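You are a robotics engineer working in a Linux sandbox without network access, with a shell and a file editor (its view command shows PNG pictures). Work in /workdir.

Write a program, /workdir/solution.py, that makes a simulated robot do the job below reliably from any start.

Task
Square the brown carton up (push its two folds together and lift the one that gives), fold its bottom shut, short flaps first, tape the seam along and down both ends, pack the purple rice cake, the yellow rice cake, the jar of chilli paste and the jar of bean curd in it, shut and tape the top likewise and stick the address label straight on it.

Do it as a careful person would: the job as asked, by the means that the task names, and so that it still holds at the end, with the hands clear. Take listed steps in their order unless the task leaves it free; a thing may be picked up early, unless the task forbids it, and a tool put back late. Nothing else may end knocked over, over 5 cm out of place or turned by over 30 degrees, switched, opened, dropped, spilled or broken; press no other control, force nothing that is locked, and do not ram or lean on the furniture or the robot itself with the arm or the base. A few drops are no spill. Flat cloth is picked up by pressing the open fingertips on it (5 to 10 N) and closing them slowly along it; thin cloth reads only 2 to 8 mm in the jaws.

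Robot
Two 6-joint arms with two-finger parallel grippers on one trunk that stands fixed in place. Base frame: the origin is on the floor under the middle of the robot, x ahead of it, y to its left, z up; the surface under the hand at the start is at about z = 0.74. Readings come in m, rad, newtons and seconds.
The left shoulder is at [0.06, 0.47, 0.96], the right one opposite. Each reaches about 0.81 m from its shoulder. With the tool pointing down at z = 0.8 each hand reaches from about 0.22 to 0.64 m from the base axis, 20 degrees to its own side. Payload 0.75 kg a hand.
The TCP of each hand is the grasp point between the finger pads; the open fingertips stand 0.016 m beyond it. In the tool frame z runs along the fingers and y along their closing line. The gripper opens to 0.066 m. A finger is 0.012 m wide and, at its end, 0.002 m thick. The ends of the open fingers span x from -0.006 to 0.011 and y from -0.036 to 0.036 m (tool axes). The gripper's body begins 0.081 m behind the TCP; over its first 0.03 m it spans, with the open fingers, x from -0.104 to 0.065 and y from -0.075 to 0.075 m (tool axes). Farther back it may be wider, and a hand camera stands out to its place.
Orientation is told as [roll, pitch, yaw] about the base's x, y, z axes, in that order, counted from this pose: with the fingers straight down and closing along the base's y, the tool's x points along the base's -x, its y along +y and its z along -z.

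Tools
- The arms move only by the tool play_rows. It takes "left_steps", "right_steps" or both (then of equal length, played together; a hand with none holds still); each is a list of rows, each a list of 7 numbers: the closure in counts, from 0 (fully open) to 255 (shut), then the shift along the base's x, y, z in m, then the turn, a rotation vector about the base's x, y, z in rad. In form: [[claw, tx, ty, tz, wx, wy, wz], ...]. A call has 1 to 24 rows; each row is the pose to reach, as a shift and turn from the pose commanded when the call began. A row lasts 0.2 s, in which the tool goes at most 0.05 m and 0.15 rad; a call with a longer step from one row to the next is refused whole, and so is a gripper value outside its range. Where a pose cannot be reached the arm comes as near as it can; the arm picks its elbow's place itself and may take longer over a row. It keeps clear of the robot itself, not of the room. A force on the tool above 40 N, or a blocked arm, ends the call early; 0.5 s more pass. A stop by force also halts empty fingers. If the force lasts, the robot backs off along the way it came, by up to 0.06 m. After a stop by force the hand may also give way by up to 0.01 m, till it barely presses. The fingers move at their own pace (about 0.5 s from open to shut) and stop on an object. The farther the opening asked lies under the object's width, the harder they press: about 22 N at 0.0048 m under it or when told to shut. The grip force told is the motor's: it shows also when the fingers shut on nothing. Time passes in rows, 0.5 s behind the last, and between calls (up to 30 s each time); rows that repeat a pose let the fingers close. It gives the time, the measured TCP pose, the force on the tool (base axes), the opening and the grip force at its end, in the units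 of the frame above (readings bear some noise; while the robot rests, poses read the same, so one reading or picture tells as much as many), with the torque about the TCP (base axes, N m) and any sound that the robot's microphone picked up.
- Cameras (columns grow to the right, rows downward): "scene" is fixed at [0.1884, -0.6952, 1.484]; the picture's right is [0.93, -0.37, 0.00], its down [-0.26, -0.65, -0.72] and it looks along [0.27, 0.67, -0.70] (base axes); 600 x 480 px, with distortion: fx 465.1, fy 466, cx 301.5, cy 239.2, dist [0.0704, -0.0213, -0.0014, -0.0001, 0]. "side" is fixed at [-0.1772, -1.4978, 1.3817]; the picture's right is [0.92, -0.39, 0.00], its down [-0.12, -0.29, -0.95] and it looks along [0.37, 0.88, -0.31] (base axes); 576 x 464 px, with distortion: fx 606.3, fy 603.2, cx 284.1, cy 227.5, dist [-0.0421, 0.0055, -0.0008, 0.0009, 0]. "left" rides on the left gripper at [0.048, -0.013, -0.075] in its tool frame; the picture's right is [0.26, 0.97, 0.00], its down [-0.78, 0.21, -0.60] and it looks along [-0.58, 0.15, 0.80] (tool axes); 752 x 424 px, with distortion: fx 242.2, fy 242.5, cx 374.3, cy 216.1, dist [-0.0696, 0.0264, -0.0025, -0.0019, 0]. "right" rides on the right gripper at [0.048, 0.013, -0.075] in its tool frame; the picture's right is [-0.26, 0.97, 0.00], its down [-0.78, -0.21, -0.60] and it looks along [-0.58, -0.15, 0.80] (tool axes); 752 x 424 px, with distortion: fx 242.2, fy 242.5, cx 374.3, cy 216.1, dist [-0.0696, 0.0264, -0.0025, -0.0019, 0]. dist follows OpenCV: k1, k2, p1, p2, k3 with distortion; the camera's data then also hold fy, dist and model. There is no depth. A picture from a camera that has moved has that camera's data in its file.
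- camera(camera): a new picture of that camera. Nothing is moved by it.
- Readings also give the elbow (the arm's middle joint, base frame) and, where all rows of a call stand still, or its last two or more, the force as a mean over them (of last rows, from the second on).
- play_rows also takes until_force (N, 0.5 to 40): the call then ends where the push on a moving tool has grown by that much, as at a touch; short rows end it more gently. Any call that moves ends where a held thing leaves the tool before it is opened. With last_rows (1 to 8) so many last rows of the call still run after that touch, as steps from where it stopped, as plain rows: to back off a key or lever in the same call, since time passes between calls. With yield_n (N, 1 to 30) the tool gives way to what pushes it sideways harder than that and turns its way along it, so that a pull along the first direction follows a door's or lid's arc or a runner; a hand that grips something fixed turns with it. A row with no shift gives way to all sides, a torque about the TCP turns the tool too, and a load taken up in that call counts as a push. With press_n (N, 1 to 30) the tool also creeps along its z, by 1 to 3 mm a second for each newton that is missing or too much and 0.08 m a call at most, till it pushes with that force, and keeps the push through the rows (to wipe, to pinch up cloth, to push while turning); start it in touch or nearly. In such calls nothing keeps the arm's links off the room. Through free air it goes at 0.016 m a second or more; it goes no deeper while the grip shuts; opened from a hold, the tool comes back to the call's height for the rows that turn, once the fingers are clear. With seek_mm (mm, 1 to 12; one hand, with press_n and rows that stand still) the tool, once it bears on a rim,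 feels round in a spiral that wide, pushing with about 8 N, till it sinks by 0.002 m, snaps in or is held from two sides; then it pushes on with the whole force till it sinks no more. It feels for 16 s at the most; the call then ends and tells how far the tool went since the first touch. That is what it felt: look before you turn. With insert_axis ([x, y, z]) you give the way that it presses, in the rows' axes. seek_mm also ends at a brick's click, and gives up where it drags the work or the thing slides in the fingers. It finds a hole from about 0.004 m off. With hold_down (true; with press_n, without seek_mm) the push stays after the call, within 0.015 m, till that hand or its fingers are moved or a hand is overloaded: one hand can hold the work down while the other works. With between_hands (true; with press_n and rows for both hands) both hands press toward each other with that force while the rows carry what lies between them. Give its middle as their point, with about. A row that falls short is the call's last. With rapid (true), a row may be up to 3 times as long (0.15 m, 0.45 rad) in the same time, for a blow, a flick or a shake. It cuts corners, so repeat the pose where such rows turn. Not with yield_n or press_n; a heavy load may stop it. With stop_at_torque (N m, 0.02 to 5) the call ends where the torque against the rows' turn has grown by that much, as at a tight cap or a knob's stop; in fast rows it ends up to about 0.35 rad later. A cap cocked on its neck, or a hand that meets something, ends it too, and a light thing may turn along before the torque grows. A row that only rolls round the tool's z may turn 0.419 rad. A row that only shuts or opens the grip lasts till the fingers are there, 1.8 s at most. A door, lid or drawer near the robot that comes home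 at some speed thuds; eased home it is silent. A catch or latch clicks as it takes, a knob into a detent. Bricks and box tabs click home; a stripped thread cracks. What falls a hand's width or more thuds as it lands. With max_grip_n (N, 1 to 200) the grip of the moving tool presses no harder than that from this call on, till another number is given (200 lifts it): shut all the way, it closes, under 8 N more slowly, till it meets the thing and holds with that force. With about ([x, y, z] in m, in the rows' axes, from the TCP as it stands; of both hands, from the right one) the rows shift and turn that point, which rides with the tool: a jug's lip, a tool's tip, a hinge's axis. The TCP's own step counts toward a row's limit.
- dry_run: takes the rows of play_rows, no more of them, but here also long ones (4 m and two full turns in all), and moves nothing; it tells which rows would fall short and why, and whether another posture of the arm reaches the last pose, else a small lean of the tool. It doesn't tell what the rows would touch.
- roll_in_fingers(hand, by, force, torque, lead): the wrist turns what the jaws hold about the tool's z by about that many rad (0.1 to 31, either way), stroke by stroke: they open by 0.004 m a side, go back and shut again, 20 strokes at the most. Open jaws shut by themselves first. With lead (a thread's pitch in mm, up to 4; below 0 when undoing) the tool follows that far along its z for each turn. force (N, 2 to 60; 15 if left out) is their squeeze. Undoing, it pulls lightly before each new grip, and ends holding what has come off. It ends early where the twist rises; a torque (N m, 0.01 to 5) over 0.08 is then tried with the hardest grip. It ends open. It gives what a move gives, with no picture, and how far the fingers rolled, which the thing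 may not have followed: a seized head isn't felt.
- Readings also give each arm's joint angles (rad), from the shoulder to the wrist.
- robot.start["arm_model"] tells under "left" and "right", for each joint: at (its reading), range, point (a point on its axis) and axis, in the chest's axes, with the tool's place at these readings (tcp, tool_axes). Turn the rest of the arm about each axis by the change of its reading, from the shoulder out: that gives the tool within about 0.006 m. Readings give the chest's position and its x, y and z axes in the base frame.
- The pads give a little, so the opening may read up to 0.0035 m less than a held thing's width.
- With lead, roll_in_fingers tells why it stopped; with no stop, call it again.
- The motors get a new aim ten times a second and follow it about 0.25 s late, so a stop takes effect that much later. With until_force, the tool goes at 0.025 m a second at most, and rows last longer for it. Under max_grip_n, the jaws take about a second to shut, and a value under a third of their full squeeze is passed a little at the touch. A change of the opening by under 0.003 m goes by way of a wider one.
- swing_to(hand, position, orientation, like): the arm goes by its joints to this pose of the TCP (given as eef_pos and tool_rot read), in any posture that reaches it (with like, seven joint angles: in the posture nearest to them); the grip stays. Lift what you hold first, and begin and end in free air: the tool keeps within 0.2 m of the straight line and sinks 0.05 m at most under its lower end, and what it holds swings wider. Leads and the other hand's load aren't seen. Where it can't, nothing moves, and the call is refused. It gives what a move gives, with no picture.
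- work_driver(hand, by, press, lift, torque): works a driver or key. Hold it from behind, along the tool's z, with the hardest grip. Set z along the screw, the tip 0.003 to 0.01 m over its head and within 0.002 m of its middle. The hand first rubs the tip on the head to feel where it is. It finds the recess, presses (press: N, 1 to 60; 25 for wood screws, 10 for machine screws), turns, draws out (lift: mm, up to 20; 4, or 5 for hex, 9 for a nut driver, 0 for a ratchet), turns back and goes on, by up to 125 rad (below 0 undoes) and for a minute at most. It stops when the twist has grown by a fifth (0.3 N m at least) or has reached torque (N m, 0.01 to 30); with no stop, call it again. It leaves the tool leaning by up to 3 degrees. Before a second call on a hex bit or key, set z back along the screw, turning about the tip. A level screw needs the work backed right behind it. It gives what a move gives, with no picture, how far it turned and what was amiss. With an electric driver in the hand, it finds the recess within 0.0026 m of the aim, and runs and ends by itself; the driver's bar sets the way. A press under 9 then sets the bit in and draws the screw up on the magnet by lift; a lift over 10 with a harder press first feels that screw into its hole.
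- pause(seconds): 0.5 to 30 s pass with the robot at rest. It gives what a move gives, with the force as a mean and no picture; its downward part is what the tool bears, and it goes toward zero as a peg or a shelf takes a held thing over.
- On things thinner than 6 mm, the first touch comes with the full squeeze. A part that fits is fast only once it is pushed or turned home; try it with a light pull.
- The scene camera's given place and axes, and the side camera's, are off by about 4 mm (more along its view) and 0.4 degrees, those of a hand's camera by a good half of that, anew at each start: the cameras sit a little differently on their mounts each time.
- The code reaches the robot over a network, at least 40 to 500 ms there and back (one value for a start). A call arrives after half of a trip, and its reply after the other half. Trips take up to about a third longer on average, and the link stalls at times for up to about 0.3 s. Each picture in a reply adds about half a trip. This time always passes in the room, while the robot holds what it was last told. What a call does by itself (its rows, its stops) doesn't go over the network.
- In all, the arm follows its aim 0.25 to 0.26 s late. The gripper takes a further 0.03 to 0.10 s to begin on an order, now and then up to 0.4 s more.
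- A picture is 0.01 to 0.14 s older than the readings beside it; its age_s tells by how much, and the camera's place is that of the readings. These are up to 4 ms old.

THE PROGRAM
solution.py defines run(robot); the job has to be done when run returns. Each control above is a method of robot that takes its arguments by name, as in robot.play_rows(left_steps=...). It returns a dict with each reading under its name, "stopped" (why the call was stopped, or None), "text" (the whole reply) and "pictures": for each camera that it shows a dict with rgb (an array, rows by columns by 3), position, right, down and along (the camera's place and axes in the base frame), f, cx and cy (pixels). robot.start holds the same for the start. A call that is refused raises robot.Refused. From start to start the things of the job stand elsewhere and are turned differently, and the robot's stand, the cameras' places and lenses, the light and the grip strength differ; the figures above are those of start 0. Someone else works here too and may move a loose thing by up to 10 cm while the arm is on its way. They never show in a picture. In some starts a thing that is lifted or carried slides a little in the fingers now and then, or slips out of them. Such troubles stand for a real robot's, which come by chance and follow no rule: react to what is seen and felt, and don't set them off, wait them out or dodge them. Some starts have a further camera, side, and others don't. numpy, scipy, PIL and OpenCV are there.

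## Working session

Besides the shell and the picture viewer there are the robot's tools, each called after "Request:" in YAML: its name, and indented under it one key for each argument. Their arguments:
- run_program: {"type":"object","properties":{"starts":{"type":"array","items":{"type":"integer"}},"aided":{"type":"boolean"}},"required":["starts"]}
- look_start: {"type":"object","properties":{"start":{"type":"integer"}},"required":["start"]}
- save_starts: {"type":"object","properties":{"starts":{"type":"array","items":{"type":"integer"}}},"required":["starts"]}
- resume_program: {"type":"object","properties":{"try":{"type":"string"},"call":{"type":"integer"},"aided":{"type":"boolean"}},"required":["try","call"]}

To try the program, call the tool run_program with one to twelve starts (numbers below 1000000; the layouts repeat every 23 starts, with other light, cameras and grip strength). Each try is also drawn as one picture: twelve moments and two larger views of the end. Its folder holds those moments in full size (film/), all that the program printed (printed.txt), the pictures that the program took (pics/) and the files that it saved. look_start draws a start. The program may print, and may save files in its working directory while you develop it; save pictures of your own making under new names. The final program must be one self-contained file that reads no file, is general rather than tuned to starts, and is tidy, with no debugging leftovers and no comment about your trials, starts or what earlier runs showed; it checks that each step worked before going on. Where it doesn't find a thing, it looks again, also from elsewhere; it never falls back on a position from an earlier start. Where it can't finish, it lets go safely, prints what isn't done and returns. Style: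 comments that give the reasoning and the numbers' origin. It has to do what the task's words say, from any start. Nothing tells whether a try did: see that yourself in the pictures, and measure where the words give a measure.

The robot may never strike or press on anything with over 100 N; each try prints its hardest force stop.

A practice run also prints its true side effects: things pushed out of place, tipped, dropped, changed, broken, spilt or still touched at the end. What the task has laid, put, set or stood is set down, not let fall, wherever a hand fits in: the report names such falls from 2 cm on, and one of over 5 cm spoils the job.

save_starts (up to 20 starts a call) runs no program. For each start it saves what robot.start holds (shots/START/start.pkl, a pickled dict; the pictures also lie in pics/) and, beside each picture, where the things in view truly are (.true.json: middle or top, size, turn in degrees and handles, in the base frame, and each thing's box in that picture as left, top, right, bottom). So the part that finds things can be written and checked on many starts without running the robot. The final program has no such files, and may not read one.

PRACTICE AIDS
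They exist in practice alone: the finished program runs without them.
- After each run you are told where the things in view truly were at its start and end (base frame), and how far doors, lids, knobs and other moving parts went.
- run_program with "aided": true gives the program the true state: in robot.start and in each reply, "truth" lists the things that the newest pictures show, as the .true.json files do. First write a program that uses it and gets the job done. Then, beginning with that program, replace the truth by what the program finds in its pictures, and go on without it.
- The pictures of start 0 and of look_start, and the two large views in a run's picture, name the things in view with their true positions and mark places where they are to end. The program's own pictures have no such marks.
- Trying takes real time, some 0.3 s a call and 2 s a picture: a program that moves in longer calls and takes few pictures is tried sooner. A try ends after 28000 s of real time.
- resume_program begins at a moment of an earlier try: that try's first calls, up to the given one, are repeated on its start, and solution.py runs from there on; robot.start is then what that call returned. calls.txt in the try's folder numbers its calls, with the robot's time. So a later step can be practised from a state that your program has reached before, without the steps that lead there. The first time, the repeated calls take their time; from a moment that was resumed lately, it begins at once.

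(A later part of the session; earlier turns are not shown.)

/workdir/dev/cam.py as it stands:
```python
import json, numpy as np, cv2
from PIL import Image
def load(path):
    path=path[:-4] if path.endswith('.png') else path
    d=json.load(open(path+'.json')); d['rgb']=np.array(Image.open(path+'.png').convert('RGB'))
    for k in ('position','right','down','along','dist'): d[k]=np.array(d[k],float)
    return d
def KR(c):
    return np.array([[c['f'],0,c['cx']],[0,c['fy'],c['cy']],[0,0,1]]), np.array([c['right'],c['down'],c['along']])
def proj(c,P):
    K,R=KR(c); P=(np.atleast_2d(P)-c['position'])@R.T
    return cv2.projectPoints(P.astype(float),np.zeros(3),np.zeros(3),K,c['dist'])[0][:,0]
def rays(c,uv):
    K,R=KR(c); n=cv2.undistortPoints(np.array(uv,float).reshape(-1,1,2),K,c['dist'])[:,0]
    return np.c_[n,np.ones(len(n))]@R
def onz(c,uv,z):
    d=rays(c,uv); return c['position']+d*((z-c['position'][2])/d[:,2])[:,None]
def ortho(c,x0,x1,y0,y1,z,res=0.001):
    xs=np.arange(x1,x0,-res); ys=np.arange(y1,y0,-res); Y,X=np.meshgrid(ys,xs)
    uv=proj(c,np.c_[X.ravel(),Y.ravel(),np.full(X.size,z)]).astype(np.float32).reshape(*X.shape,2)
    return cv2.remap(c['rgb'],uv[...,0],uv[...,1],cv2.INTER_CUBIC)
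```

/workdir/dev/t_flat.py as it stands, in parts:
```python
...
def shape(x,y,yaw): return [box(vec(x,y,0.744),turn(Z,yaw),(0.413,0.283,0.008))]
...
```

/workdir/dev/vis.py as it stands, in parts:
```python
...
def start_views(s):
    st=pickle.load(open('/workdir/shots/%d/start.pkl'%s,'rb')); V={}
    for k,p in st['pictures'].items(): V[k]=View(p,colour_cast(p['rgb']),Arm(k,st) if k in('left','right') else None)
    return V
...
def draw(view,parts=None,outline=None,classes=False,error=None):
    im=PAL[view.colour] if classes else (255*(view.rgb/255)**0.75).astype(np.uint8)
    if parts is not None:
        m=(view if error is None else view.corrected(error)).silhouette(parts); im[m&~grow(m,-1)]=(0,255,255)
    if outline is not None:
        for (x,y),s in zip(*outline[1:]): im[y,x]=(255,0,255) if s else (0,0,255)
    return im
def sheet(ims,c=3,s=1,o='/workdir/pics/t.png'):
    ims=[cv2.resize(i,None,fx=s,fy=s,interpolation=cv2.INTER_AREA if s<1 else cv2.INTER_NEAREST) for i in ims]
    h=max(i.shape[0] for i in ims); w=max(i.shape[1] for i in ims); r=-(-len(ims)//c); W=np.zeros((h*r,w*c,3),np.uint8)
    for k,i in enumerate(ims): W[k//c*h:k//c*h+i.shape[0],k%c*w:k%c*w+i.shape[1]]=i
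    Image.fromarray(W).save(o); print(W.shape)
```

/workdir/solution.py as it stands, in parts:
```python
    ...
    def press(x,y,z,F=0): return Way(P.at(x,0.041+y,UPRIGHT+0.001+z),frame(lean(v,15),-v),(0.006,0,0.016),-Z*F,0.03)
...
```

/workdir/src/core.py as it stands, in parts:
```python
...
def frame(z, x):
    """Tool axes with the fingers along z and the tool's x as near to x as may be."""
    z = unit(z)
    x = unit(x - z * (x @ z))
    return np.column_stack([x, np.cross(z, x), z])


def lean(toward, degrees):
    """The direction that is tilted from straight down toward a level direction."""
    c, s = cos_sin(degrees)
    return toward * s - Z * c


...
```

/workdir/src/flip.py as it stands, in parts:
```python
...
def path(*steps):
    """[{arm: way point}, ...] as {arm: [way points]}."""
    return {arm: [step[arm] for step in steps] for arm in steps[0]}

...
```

View /workdir/pics/t.png

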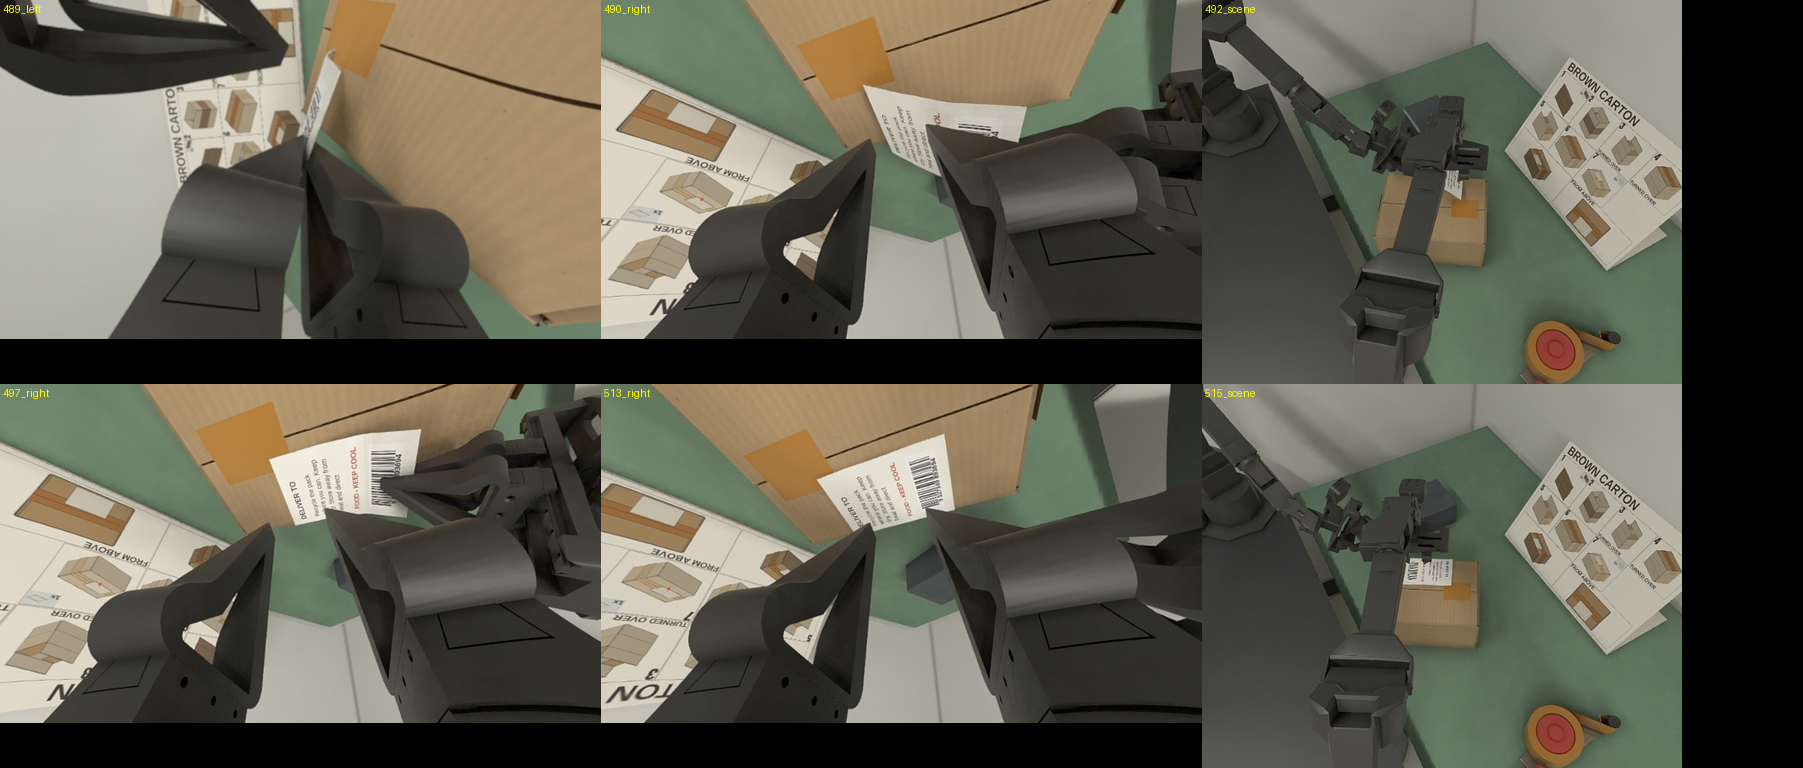

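```bash
cd /workdir
python3 - <<'E'
import sys; sys.path[:0]=['dev','src']
from vis import *
ims=[]
for s in range(23):
    V=start_views(s); print(s,V['scene'].position,V['scene'].axes[2],'f %.0f'%V['scene'].f,V['scene'].rgb.shape[:2],'side' in V and V['side'].position)
    if s in (1,2,4,10,20,12): ims.append(draw(V['scene']))
sheet(ims,3,0.85)
E
```

```text
0 [ 0.188 -0.695  1.484] [ 0.268  0.667 -0.696] f 465 (480, 600) [-0.177 -1.498  1.382]
1 [-0.017  0.499  1.538] [ 0.461 -0.531 -0.711] f 633 (480, 600) [ 0.18  -0.799  1.072]
2 [-0.047  0.378  1.608] [ 0.423 -0.41  -0.808] f 462 (480, 600) [ 0.008 -0.874  1.103]
3 [ 0.218 -0.91   1.67 ] [ 0.214  0.724 -0.656] f 633 (480, 600) [-0.229 -1.387  1.339]
4 [-0.066  0.384  1.605] [ 0.416 -0.384 -0.825] f 503 (480, 600) [ 0.067 -0.751  1.186]
5 [ 0.226 -0.842  1.738] [ 0.229  0.654 -0.721] f 633 (480, 600) [ 0.128 -1.483  1.413]
6 [ 0.22  -0.677  1.509] [ 0.228  0.663 -0.713] f 488 (480, 600) [ 0.762 -1.561  1.43 ]
7 [ 0.262 -0.782  1.351] [ 0.143  0.801 -0.582] f 497 (480, 600) [-0.086 -1.454  1.557]
8 [ 0.254 -0.618  1.591] [ 0.286  0.579 -0.764] f 499 (480, 600) [-0.361 -1.385  1.427]
9 [ 0.263 -0.688  1.538] [ 0.208  0.64  -0.74 ] f 488 (480, 600) [-0.062 -1.17   1.212]
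10 [-0.303 -0.78   2.29 ] [ 0.401  0.399 -0.825] f 633 (480, 600) [ 0.225 -0.928  1.057]
11 [ 0.23  -0.666  1.406] [ 0.149  0.752 -0.642] f 482 (480, 600) [-0.135 -1.38   1.521]
12 [ 0.212 -1.018  1.673] [ 0.087  0.749 -0.657] f 633 (480, 600) [ 0.692 -0.751  1.281]
13 [ 0.221 -0.529  1.554] [ 0.246  0.577 -0.779] f 503 (480, 600) [-0.674 -2.264  1.873]
14 [ 0.065 -0.773  1.371] [ 0.384  0.729 -0.567] f 471 (480, 600) [ 0.076 -1.624  1.318]
15 [ 0.136 -0.531  1.601] [ 0.304  0.532 -0.79 ] f 521 (480, 600) [ 0.799 -1.147  1.25 ]
16 [ 0.182 -0.459  1.608] [ 0.278  0.5   -0.82 ] f 491 (480, 600) [ 0.276 -0.816  1.096]
17 [ 0.048 -0.804  1.744] [ 0.249  0.653 -0.715] f 633 (480, 600) [ 0.176 -0.799  1.068]
18 [ 0.221 -0.576  1.562] [ 0.267  0.56  -0.785] f 487 (480, 600) [ 0.258 -1.166  1.319]
19 [ 0.179 -0.561  1.57 ] [ 0.301  0.565 -0.769] f 480 (480, 600) [-0.242 -1.393  1.485]
20 [0.813 0.308 1.673] [-0.439 -0.263 -0.859] f 588 (480, 600) [ 0.057 -0.739  1.274]
21 [ 0.333 -0.73   1.496] [ 0.1    0.709 -0.698] f 505 (480, 600) [ 0.179 -1.592  1.427]
22 [ 0.254 -0.701  1.558] [ 0.13   0.689 -0.713] f 471 (480, 600) [-0.074 -1.192  1.242]
(816, 1530, 3)
```

View /workdir/pics/t.png

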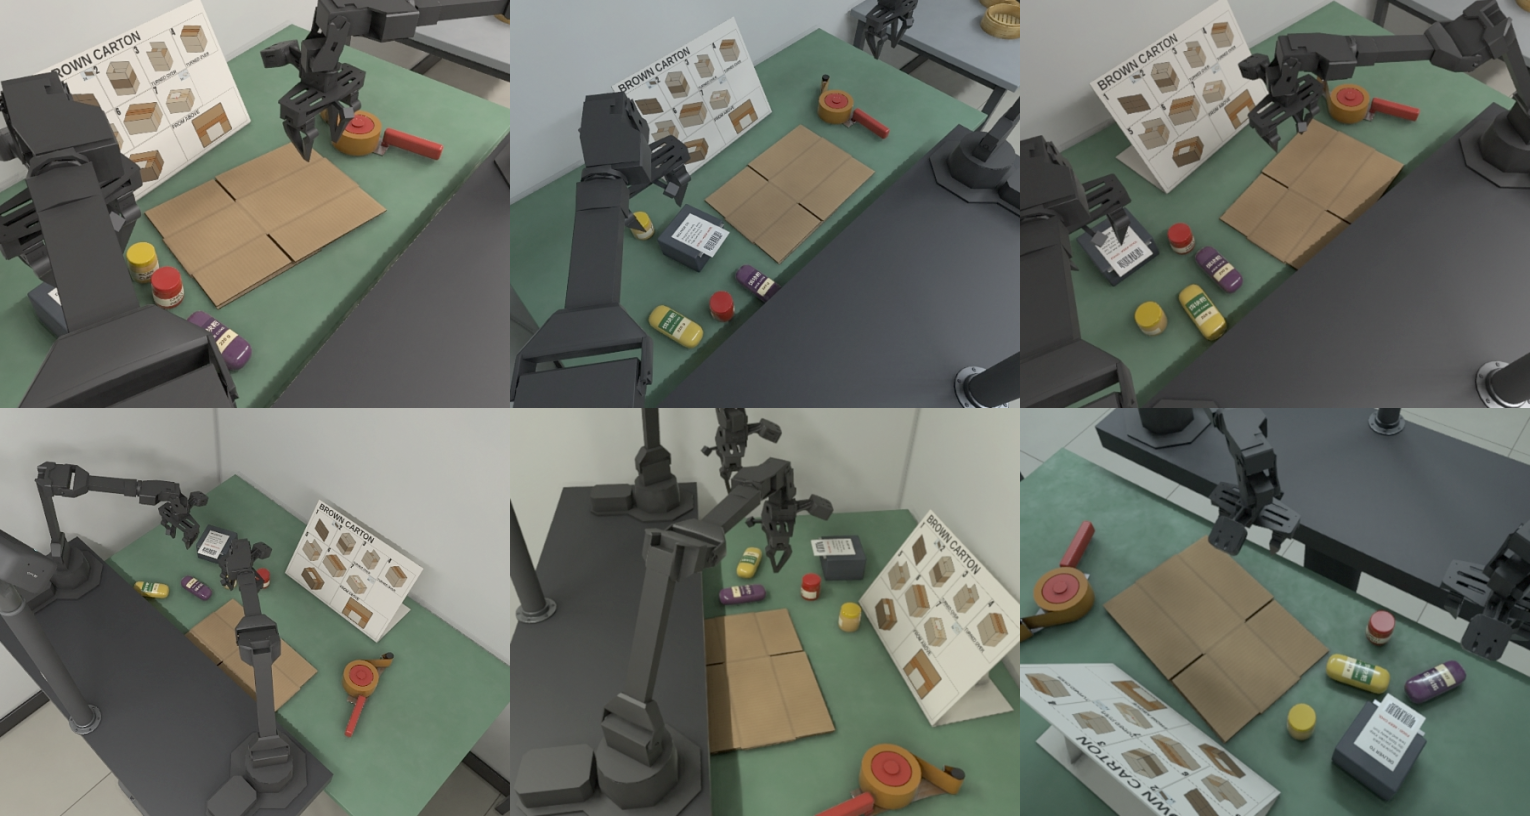

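```bash
cd /workdir && ls -la src dev && wc -l src/*.py
```

```text
dev:
total 116
drwxr-xr-x 3 agent agent 4096 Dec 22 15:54 .
drwxr-xr-x 8 agent agent 4096 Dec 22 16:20 ..
drwxr-xr-x 2 agent agent 4096 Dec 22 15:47 __pycache__
-rw-r--r-- 1 agent agent 1121 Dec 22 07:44 cam.py
-rw-r--r-- 1 agent agent 1606 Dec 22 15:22 chroma.py
-rw-r--r-- 1 agent agent 3625 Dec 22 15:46 dbg.py
-rwxr-xr-x 1 agent agent  877 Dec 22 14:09 dry.py
-rw-r--r-- 1 agent agent 4971 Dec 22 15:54 exp_tape_top.py
-rw-r--r-- 1 agent agent 1372 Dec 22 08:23 fitarm.py
-rw-r--r-- 1 agent agent 1204 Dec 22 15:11 flip3.py
-rw-r--r-- 1 agent agent  957 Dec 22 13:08 flipik.py
-rw-r--r-- 1 agent agent 1786 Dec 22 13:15 handerr.py
-rw-r--r-- 1 agent agent 2332 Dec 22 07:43 kin.py
-rwxr-xr-x 1 agent agent  257 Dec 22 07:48 last.sh
-rw-r--r-- 1 agent agent 1730 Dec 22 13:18 layouts.py
-rw-r--r-- 1 agent agent 7532 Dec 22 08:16 lib.py
-rwxr-xr-x 1 agent agent 1114 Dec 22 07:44 m.py
-rw-r--r-- 1 agent agent  577 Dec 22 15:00 orthos.py
-rw-r--r-- 1 agent agent 1067 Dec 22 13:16 overlay.py
-rwxr-xr-x 1 agent agent  110 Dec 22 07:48 pr.sh
-rwxr-xr-x 1 agent agent  467 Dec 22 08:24 res.sh
-rw-r--r-- 1 agent agent   23 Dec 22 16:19 resume.txt
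-rw-r--r-- 1 agent agent 2387 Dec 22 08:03 steps.py
-rw-r--r-- 1 agent agent 1477 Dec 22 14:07 stroke.py
-rw-r--r-- 1 agent agent 1003 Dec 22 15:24 t_flat.py
-rw-r--r-- 1 agent agent    0 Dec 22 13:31 tail.py
-rw-r--r-- 1 agent agent  692 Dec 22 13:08 truth.py
-rw-r--r-- 1 agent agent 1934 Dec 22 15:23 vis.py

src:
total 72
drwxr-xr-x 3 agent agent  4096 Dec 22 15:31 .
drwxr-xr-x 8 agent agent  4096 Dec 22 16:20 ..
drwxr-xr-x 2 agent agent  4096 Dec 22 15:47 __pycache__
-rw-r--r-- 1 agent agent 14738 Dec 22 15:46 core.py
-rw-r--r-- 1 agent agent  1167 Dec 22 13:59 flip.py
-rw-r--r-- 1 agent agent  1328 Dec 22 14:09 fold.py
-rw-r--r-- 1 agent agent  1380 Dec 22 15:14 over.py
-rw-r--r-- 1 agent agent   409 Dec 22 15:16 pack.py
-rw-r--r-- 1 agent agent  6072 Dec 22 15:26 room.py
-rw-r--r-- 1 agent agent  9027 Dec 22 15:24 sight.py
-rw-r--r-- 1 agent agent  3169 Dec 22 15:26 square.py
-rw-r--r-- 1 agent agent  1474 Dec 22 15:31 tape.py
  339 src/core.py
   23 src/flip.py
   25 src/fold.py
   27 src/over.py
    9 src/pack.py
  127 src/room.py
  172 src/sight.py
   59 src/square.py
   38 src/tape.py
  819 total
```

```bash
cd /workdir && cat src/core.py
```

```text
import copy
import itertools

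import cv2
import numpy as np
from scipy.optimize import least_squares
from scipy.spatial import ConvexHull
from scipy.spatial.transform import Rotation

# ---------------------------------------------------------------- geometry

X, Y, Z = np.eye(3)
DOWN = np.diag([-1.0, 1.0, -1.0])       # the tool's axes at roll = pitch = yaw = 0


def vec(*values):
    return np.array(values, float)


def unit(v):
    return np.asarray(v, float) / np.linalg.norm(v)


def cos_sin(degrees):
    return np.cos(np.radians(degrees)), np.sin(np.radians(degrees))


def rot(v):
    return cv2.Rodrigues(np.asarray(v, float))[0]


def turn(axis, degrees):
    return rot(unit(axis) * np.radians(degrees))


def rotvec(R):
    return Rotation.from_matrix(R).as_rotvec()


def slerp(R0, R1, t):
    return rot(rotvec(R1 @ R0.T) * t) @ R0


def heading(v):
    return np.degrees(np.arctan2(v[1], v[0]))


def wrap(degrees, period=360):
    return (degrees + period / 2) % period - period / 2


def frame(z, x):
    """Tool axes with the fingers along z and the tool's x as near to x as may be."""
    z = unit(z)
    x = unit(x - z * (x @ z))
    return np.column_stack([x, np.cross(z, x), z])


def lean(toward, degrees):
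    """The direction that is tilted from straight down toward a level direction."""
    c, s = cos_sin(degrees)
    return toward * s - Z * c


class Failed(Exception):
    """A step did not work and its retries are used up."""


# ---------------------------------------------------------------- the arms

# Link lengths and joint ranges as robot.start["arm_model"] gives them, without its idle third joint.
UPPER_ARM, FOREARM, HAND = vec(0.05955, 0, 0.3), 0.3, 0.1998
JOINT_LOW = vec(-3.054, -1.815, 0.035, -3.054, -1.833, -3.054)
JOINT_HIGH = vec(3.054, 1.222, 3.107, 3.054, 2.199, 3.054)
# Each joint is a spring (N m/rad) with a dead band from friction (rad), and sags under the weight
# (N) of the hand, the forearm and the upper arm: fitted to the joint readings under known loads.
STIFFNESS = vec(78, 265, 227, 55, 95, 20)
DEAD_BAND = vec(0.0038, 0.0105, 0.0095, 0.0035, 0.0033, 0.005)
LINK_WEIGHTS = vec(2.2, 8.0, 13.0)
FINGERTIP = vec(0, 0, 0.016)            # tool frame
FULL_OPENING = 0.066


class Way:
    """Where a hand is to be: the tool point `point` at `at`, pushing with the force `push`."""

    def __init__(self, at, R, point=(0, 0, 0), push=(0, 0, 0), gap=None):
        self.R, self.point, self.push, self.gap = R, vec(*point), vec(*push), gap
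        self.p = at - R @ self.point

    @property
    def at(self):
        return self.p + self.R @ self.point

    def moved(self, by=0, push=None, gap=None):
        return Way(self.at + by, self.R, self.point, self.push if push is None else push, gap)

    def toward(self, other, t):
        """The way point at the fraction t; the tool turns about the other's tool point."""
        start = self.p + self.R @ other.point
        return Way(start + (other.at - start) * t, slerp(self.R, other.R, t), other.point,
                   self.push + (other.push - self.push) * t, other.gap)


class Arm:
    """One arm's readings, its kinematics and what it must be told to stand at a way point."""

    def __init__(self, name, start):
        self.name = name
        self.side = 1.0 if name == "left" else -1.0
        self.shoulder = vec(0.06, 0.47 * self.side, 0.96)
        self.load = (0.0, np.zeros(3))          # weight of what is held, and its tool point
        self.carried = np.zeros((0, 4))         # balls in the tool frame that cover what is held
        self.bias = np.zeros(6)                 # what the spring model misses, learnt on the way
        self.read(start)
        self.gap = FULL_OPENING
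        self.rebase()
        # At rest the arm already hangs below its command by the sag.
        self.command = self.fk(self.q + self.sag(self.q, self.goal))[:2]
        self.slack, self.adrift = np.zeros(6), False

    def read(self, reply):
        self.p = vec(*reply[self.name + "_eef_pos"])
        self.R = Rotation.from_euler("xyz", reply[self.name + "_tool_rot"]).as_matrix() @ DOWN
        self.force = vec(*reply[self.name + "_wrist_force"])
        self.torque = vec(*reply[self.name + "_wrist_torque"])
        self.width = reply[self.name + "_grip_width"]
        joints = np.delete(reply[self.name + "_joint angles"], 2)
        self.q = self.nearest(self.p, self.R, joints, margin=-0.1)
        if self.q is None or np.abs(self.q - joints).max() > 0.05:
            self.q = joints

    def rebase(self):
        """After a stop the command lies near the measured pose; the next free move tells how near."""
        self.command, self.adrift = (self.p, self.R), True
        self.goal, self.q_goal = Way(self.p, self.R), self.q
        self.slack = np.clip(-self.sag(self.q, self.goal), -DEAD_BAND, DEAD_BAND)

    def point(self, local):
        return self.p + self.R @ local

    def here(self, point=(0, 0, 0), push=(0, 0, 0)):
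        return Way(self.point(vec(*point)), self.R, point, push)

    def fk(self, q):
        """TCP, tool axes, the joints' places and the joints' axes."""
        s = -self.side
        R0 = rot(Z * s * q[0])
        R1 = R0 @ rot(Y * q[1])
        R2 = R1 @ rot(Y * q[2])
        R3 = R2 @ rot(Z * s * q[3])
        R = R3 @ rot(Y * q[4]) @ rot(Z * s * q[5])
        elbow = self.shoulder + R1 @ UPPER_ARM
        wrist = elbow + R2[:, 2] * FOREARM
        places = np.array([self.shoulder, self.shoulder, elbow, wrist, wrist, wrist])
        axes = np.array([Z * s, R0[:, 1], R0[:, 1], R2[:, 2] * s, R3[:, 1], R[:, 2] * s])
        return wrist + R[:, 2] * HAND, R, places, axes

    def ik(self, p, R, margin=0.0):
        """The postures (elbow up, wrist bent either way) that reach the pose."""
        s = -self.side
        w = p - R[:, 2] * HAND - self.shoulder
        upper, offset = np.linalg.norm(UPPER_ARM), np.arctan2(UPPER_ARM[0], UPPER_ARM[2])
        c = (w @ w - upper ** 2 - FOREARM ** 2) / (2 * upper * FOREARM)
        if abs(c) > 1:
            return []
        bend, swing = np.arccos(c), np.arctan2(w[1], w[0])
        q1 = np.arctan2(np.hypot(w[0], w[1]), w[2]) - offset - np.arctan2(
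            FOREARM * np.sin(bend), upper + FOREARM * c)
        M = (rot(Z * swing) @ rot(Y * (q1 + bend + offset))).T @ R
        postures = [vec(s * swing, q1, bend + offset, s * np.arctan2(k * M[1, 2], k * M[0, 2]),
                        k * np.arccos(np.clip(M[2, 2], -1, 1)), s * np.arctan2(k * M[2, 1], -k * M[2, 0]))
                    for k in (1, -1)]
        return [q for q in postures if np.all(q > JOINT_LOW + margin) and np.all(q < JOINT_HIGH - margin)]

    def nearest(self, p, R, like, margin=0.0):
        return min(self.ik(p, R, margin), key=lambda q: np.abs(q - like).sum(), default=None)

    def posture(self, way, margin=0.0):
        """The posture with the wrist bent forward, which leaves its joints the most room."""
        for q in self.ik(way.p, way.R, margin):
            if q[4] > 0:
                return q
        raise Failed("the %s hand cannot reach %s" % (self.name, np.round(way.p, 3)))

    def sag(self, q, way):
        """How far the joints give under the arm's weight, the load and the push."""
        p, R, places, axes = self.fk(q)

        def torques(force, at):
            return np.einsum("ij,ij->i", np.cross(axes, at - places), force[None])

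        hand, fore, upper = LINK_WEIGHTS
        moment = torques(Z * hand, p) + torques(way.push, p + R @ way.point)
        moment += torques(Z * self.load[0], p + R @ self.load[1])
        moment[:3] += torques(Z * (fore - hand), places[3])[:3]
        moment[:2] += torques(Z * (upper - fore), places[2])[:2]
        return moment / STIFFNESS

    def plan(self, ways):
        """For each way point its posture, the friction's state and the pose to command."""
        q, slack, plan = self.q_goal, self.slack, []
        for way in ways:
            new = self.nearest(way.p, way.R, q)
            # Near a straight wrist joints 4 and 6 may swing against each other; elsewhere a jump
            # means that a joint has run out of its range.
            if new is None or np.abs(new - q).max() > (0.7 if abs(q[4]) > 0.3 else 2.0):
                raise Failed("the %s hand cannot reach %s" % (self.name, np.round(way.p, 3)))
            slack = np.clip(slack + 4 * (new - q), -DEAD_BAND, DEAD_BAND)
            q = new
            plan.append((way, q, slack, self.fk(q + slack + self.bias + self.sag(q, way))[:2]))
        return plan


class Robot:
    """Moves both arms through way points, with the joints' give and friction allowed for."""

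    def __init__(self, robot, room):
        self.robot, self.room = robot, room
        self.left, self.right = Arm("left", robot.start), Arm("right", robot.start)
        self.arms = (self.left, self.right)

    def read(self, reply):
        for arm in self.arms:
            arm.read(reply)

    def move(self, paths, step=0.03, swing=0.1, hold=0, **options):
        """Play {arm: way point or list of them}, at most `step` m and `swing` rad a row.

        Returns False where the robot stopped the move."""
        paths = {arm: [path] if isinstance(path, Way) else path for arm, path in paths.items()}
        ways = {arm: [arm.goal] for arm in paths}
        for targets in zip(*paths.values()):
            pairs = [(ways[arm][-1], target) for arm, target in zip(paths, targets)]
            count = int(np.ceil(max(max(np.linalg.norm(b.p - a.p) / step, np.linalg.norm(rotvec(b.R @ a.R.T)) / swing,
                                        np.linalg.norm(b.push - a.push) / 5, 1) for a, b in pairs)))
            for arm, (a, b) in zip(paths, pairs):
                ways[arm] += [a.toward(b, k / count) for k in range(1, count + 1)]
        plans = {arm: arm.plan(ways[arm][1:] + ways[arm][-1:] * hold) for arm in paths}
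        rows = self.split_long_rows(plans)
        calls = -(-len(rows) // 24)
        for part in np.array_split(np.arange(len(rows)), calls):
            steps = {arm.name + "_steps": [] for arm in paths}
            for k in part:
                for arm, (way, _, _, (p, R)) in zip(paths, rows[k]):
                    arm.gap = arm.gap if way.gap is None else way.gap
                    steps[arm.name + "_steps"].append([float(value) for value in (
                        255 * (1 - arm.gap / FULL_OPENING), *(p - arm.command[0]), *rotvec(R @ arm.command[1].T))])
            reply = self.robot.play_rows(**steps, **options)
            self.read(reply)
            for arm, row in zip(paths, rows[part[-1]]):
                arm.goal, arm.q_goal, arm.slack, arm.command = row
            if "as far as the arm can" in reply["text"]:
                self.report(reply)
            if reply["stopped"]:
                for arm in self.arms:
                    arm.rebase()
                self.report(reply)
                return False
        return True

    def report(self, reply):
        pass

    @staticmethod
    def split_long_rows(plans):
        """Rows for all arms, with further ones put in where the commands lie too far apart."""
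        rows, before = [], [arm.command for arm in plans]
        for row in zip(*plans.values()):
            count = int(np.ceil(max(max(np.linalg.norm(p - p0) / 0.048, np.linalg.norm(rotvec(R @ R0.T)) / 0.145, 1)
                                    for (p0, R0), (_, _, _, (p, R)) in zip(before, row))))
            for t in np.arange(1, count + 1) / count:
                rows.append([(*state, (p0 + (p - p0) * t, slerp(R0, R, t)))
                             for (p0, R0), (*state, (p, R)) in zip(before, row)])
            before = [entry[3] for entry in row]
        return rows

    def go(self, paths, within=None, **options):
        """A move through free air; with `within` (m) it is corrected until it is that near."""
        if not self.move(paths, **options):
            raise Failed("a hand met something on its way")
        for arm in paths:
            if arm.adrift:
                p, R = arm.command
                arm.command, arm.adrift = (p + arm.p - arm.goal.p, arm.R @ arm.goal.R.T @ R), False
                self.move({arm: arm.goal})
        for _ in range(3 if within else 0):
            off = [arm for arm in paths if np.linalg.norm(arm.point(arm.goal.point) - arm.goal.at) > within]
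            if not off:
                break
            for arm in off:
                if np.linalg.norm(arm.p - arm.goal.p) > 0.016:
                    raise Failed("the %s hand is held up on its way" % arm.name)
                error = arm.q_goal - arm.q
                if abs(arm.q[4]) < 0.3:
                    error[[3, 5]] = 0
                # A joint that stopped short needs a longer lead; one that overshot leads the other way.
                short = error * arm.slack > 0
                arm.bias = np.clip(arm.bias + error * np.where(short, 1.0, 0.5), -0.02, 0.02)
                arm.q_goal = arm.q_goal - error
            self.move({arm: arm.goal for arm in off})

    def grip(self, arm, gap, **options):
        self.move({arm: arm.goal.moved(gap=gap)}, hold=2, **options)

    def travel(self, ways):
        """A wide move, {arm: way point}, by the joints and over whatever stands in between."""
        routes = {}
        for arm, way in ways.items():
            routes[arm], miss = self.room.route(arm, way)
            arm.bias = np.zeros(6)
            self.report_route(arm, miss)
        paths = {arm: [] for arm in ways}
        for leg in range(3):
            count = int(np.ceil(max(np.abs(q[leg + 1] - q[leg]).max() for q in routes.values()) / 0.2))
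            for arm, q in routes.items():
                paths[arm] += [Way(*arm.fk(between)[:2]) for between in np.linspace(q[leg], q[leg + 1], count + 1)[1:]]
        self.go({arm: paths[arm][:-1] + [way] for arm, way in ways.items()}, step=0.045, swing=0.14)

    def report_route(self, arm, miss):
        pass

    go_by_joints = travel

    def touch(self, directions, reach, stride=0.003, lag=0.004):
        """Feel forward, {arm: direction}, until each hand stays `lag` behind its way point.

        The hands end resting where they touched. Returns the arms that felt nothing."""
        free = dict(directions)
        for _ in range(int(reach / stride)):
            self.move({arm: arm.goal.moved(d * stride) for arm, d in free.items()})
            for arm, d in list(free.items()):
                behind = (arm.goal.at - arm.point(arm.goal.point)) @ d
                if behind > lag:
                    self.move({arm: arm.goal.moved(-d * behind, push=arm.goal.push + d)})
                    del free[arm]
            if not free:
                break
        return list(free)
```

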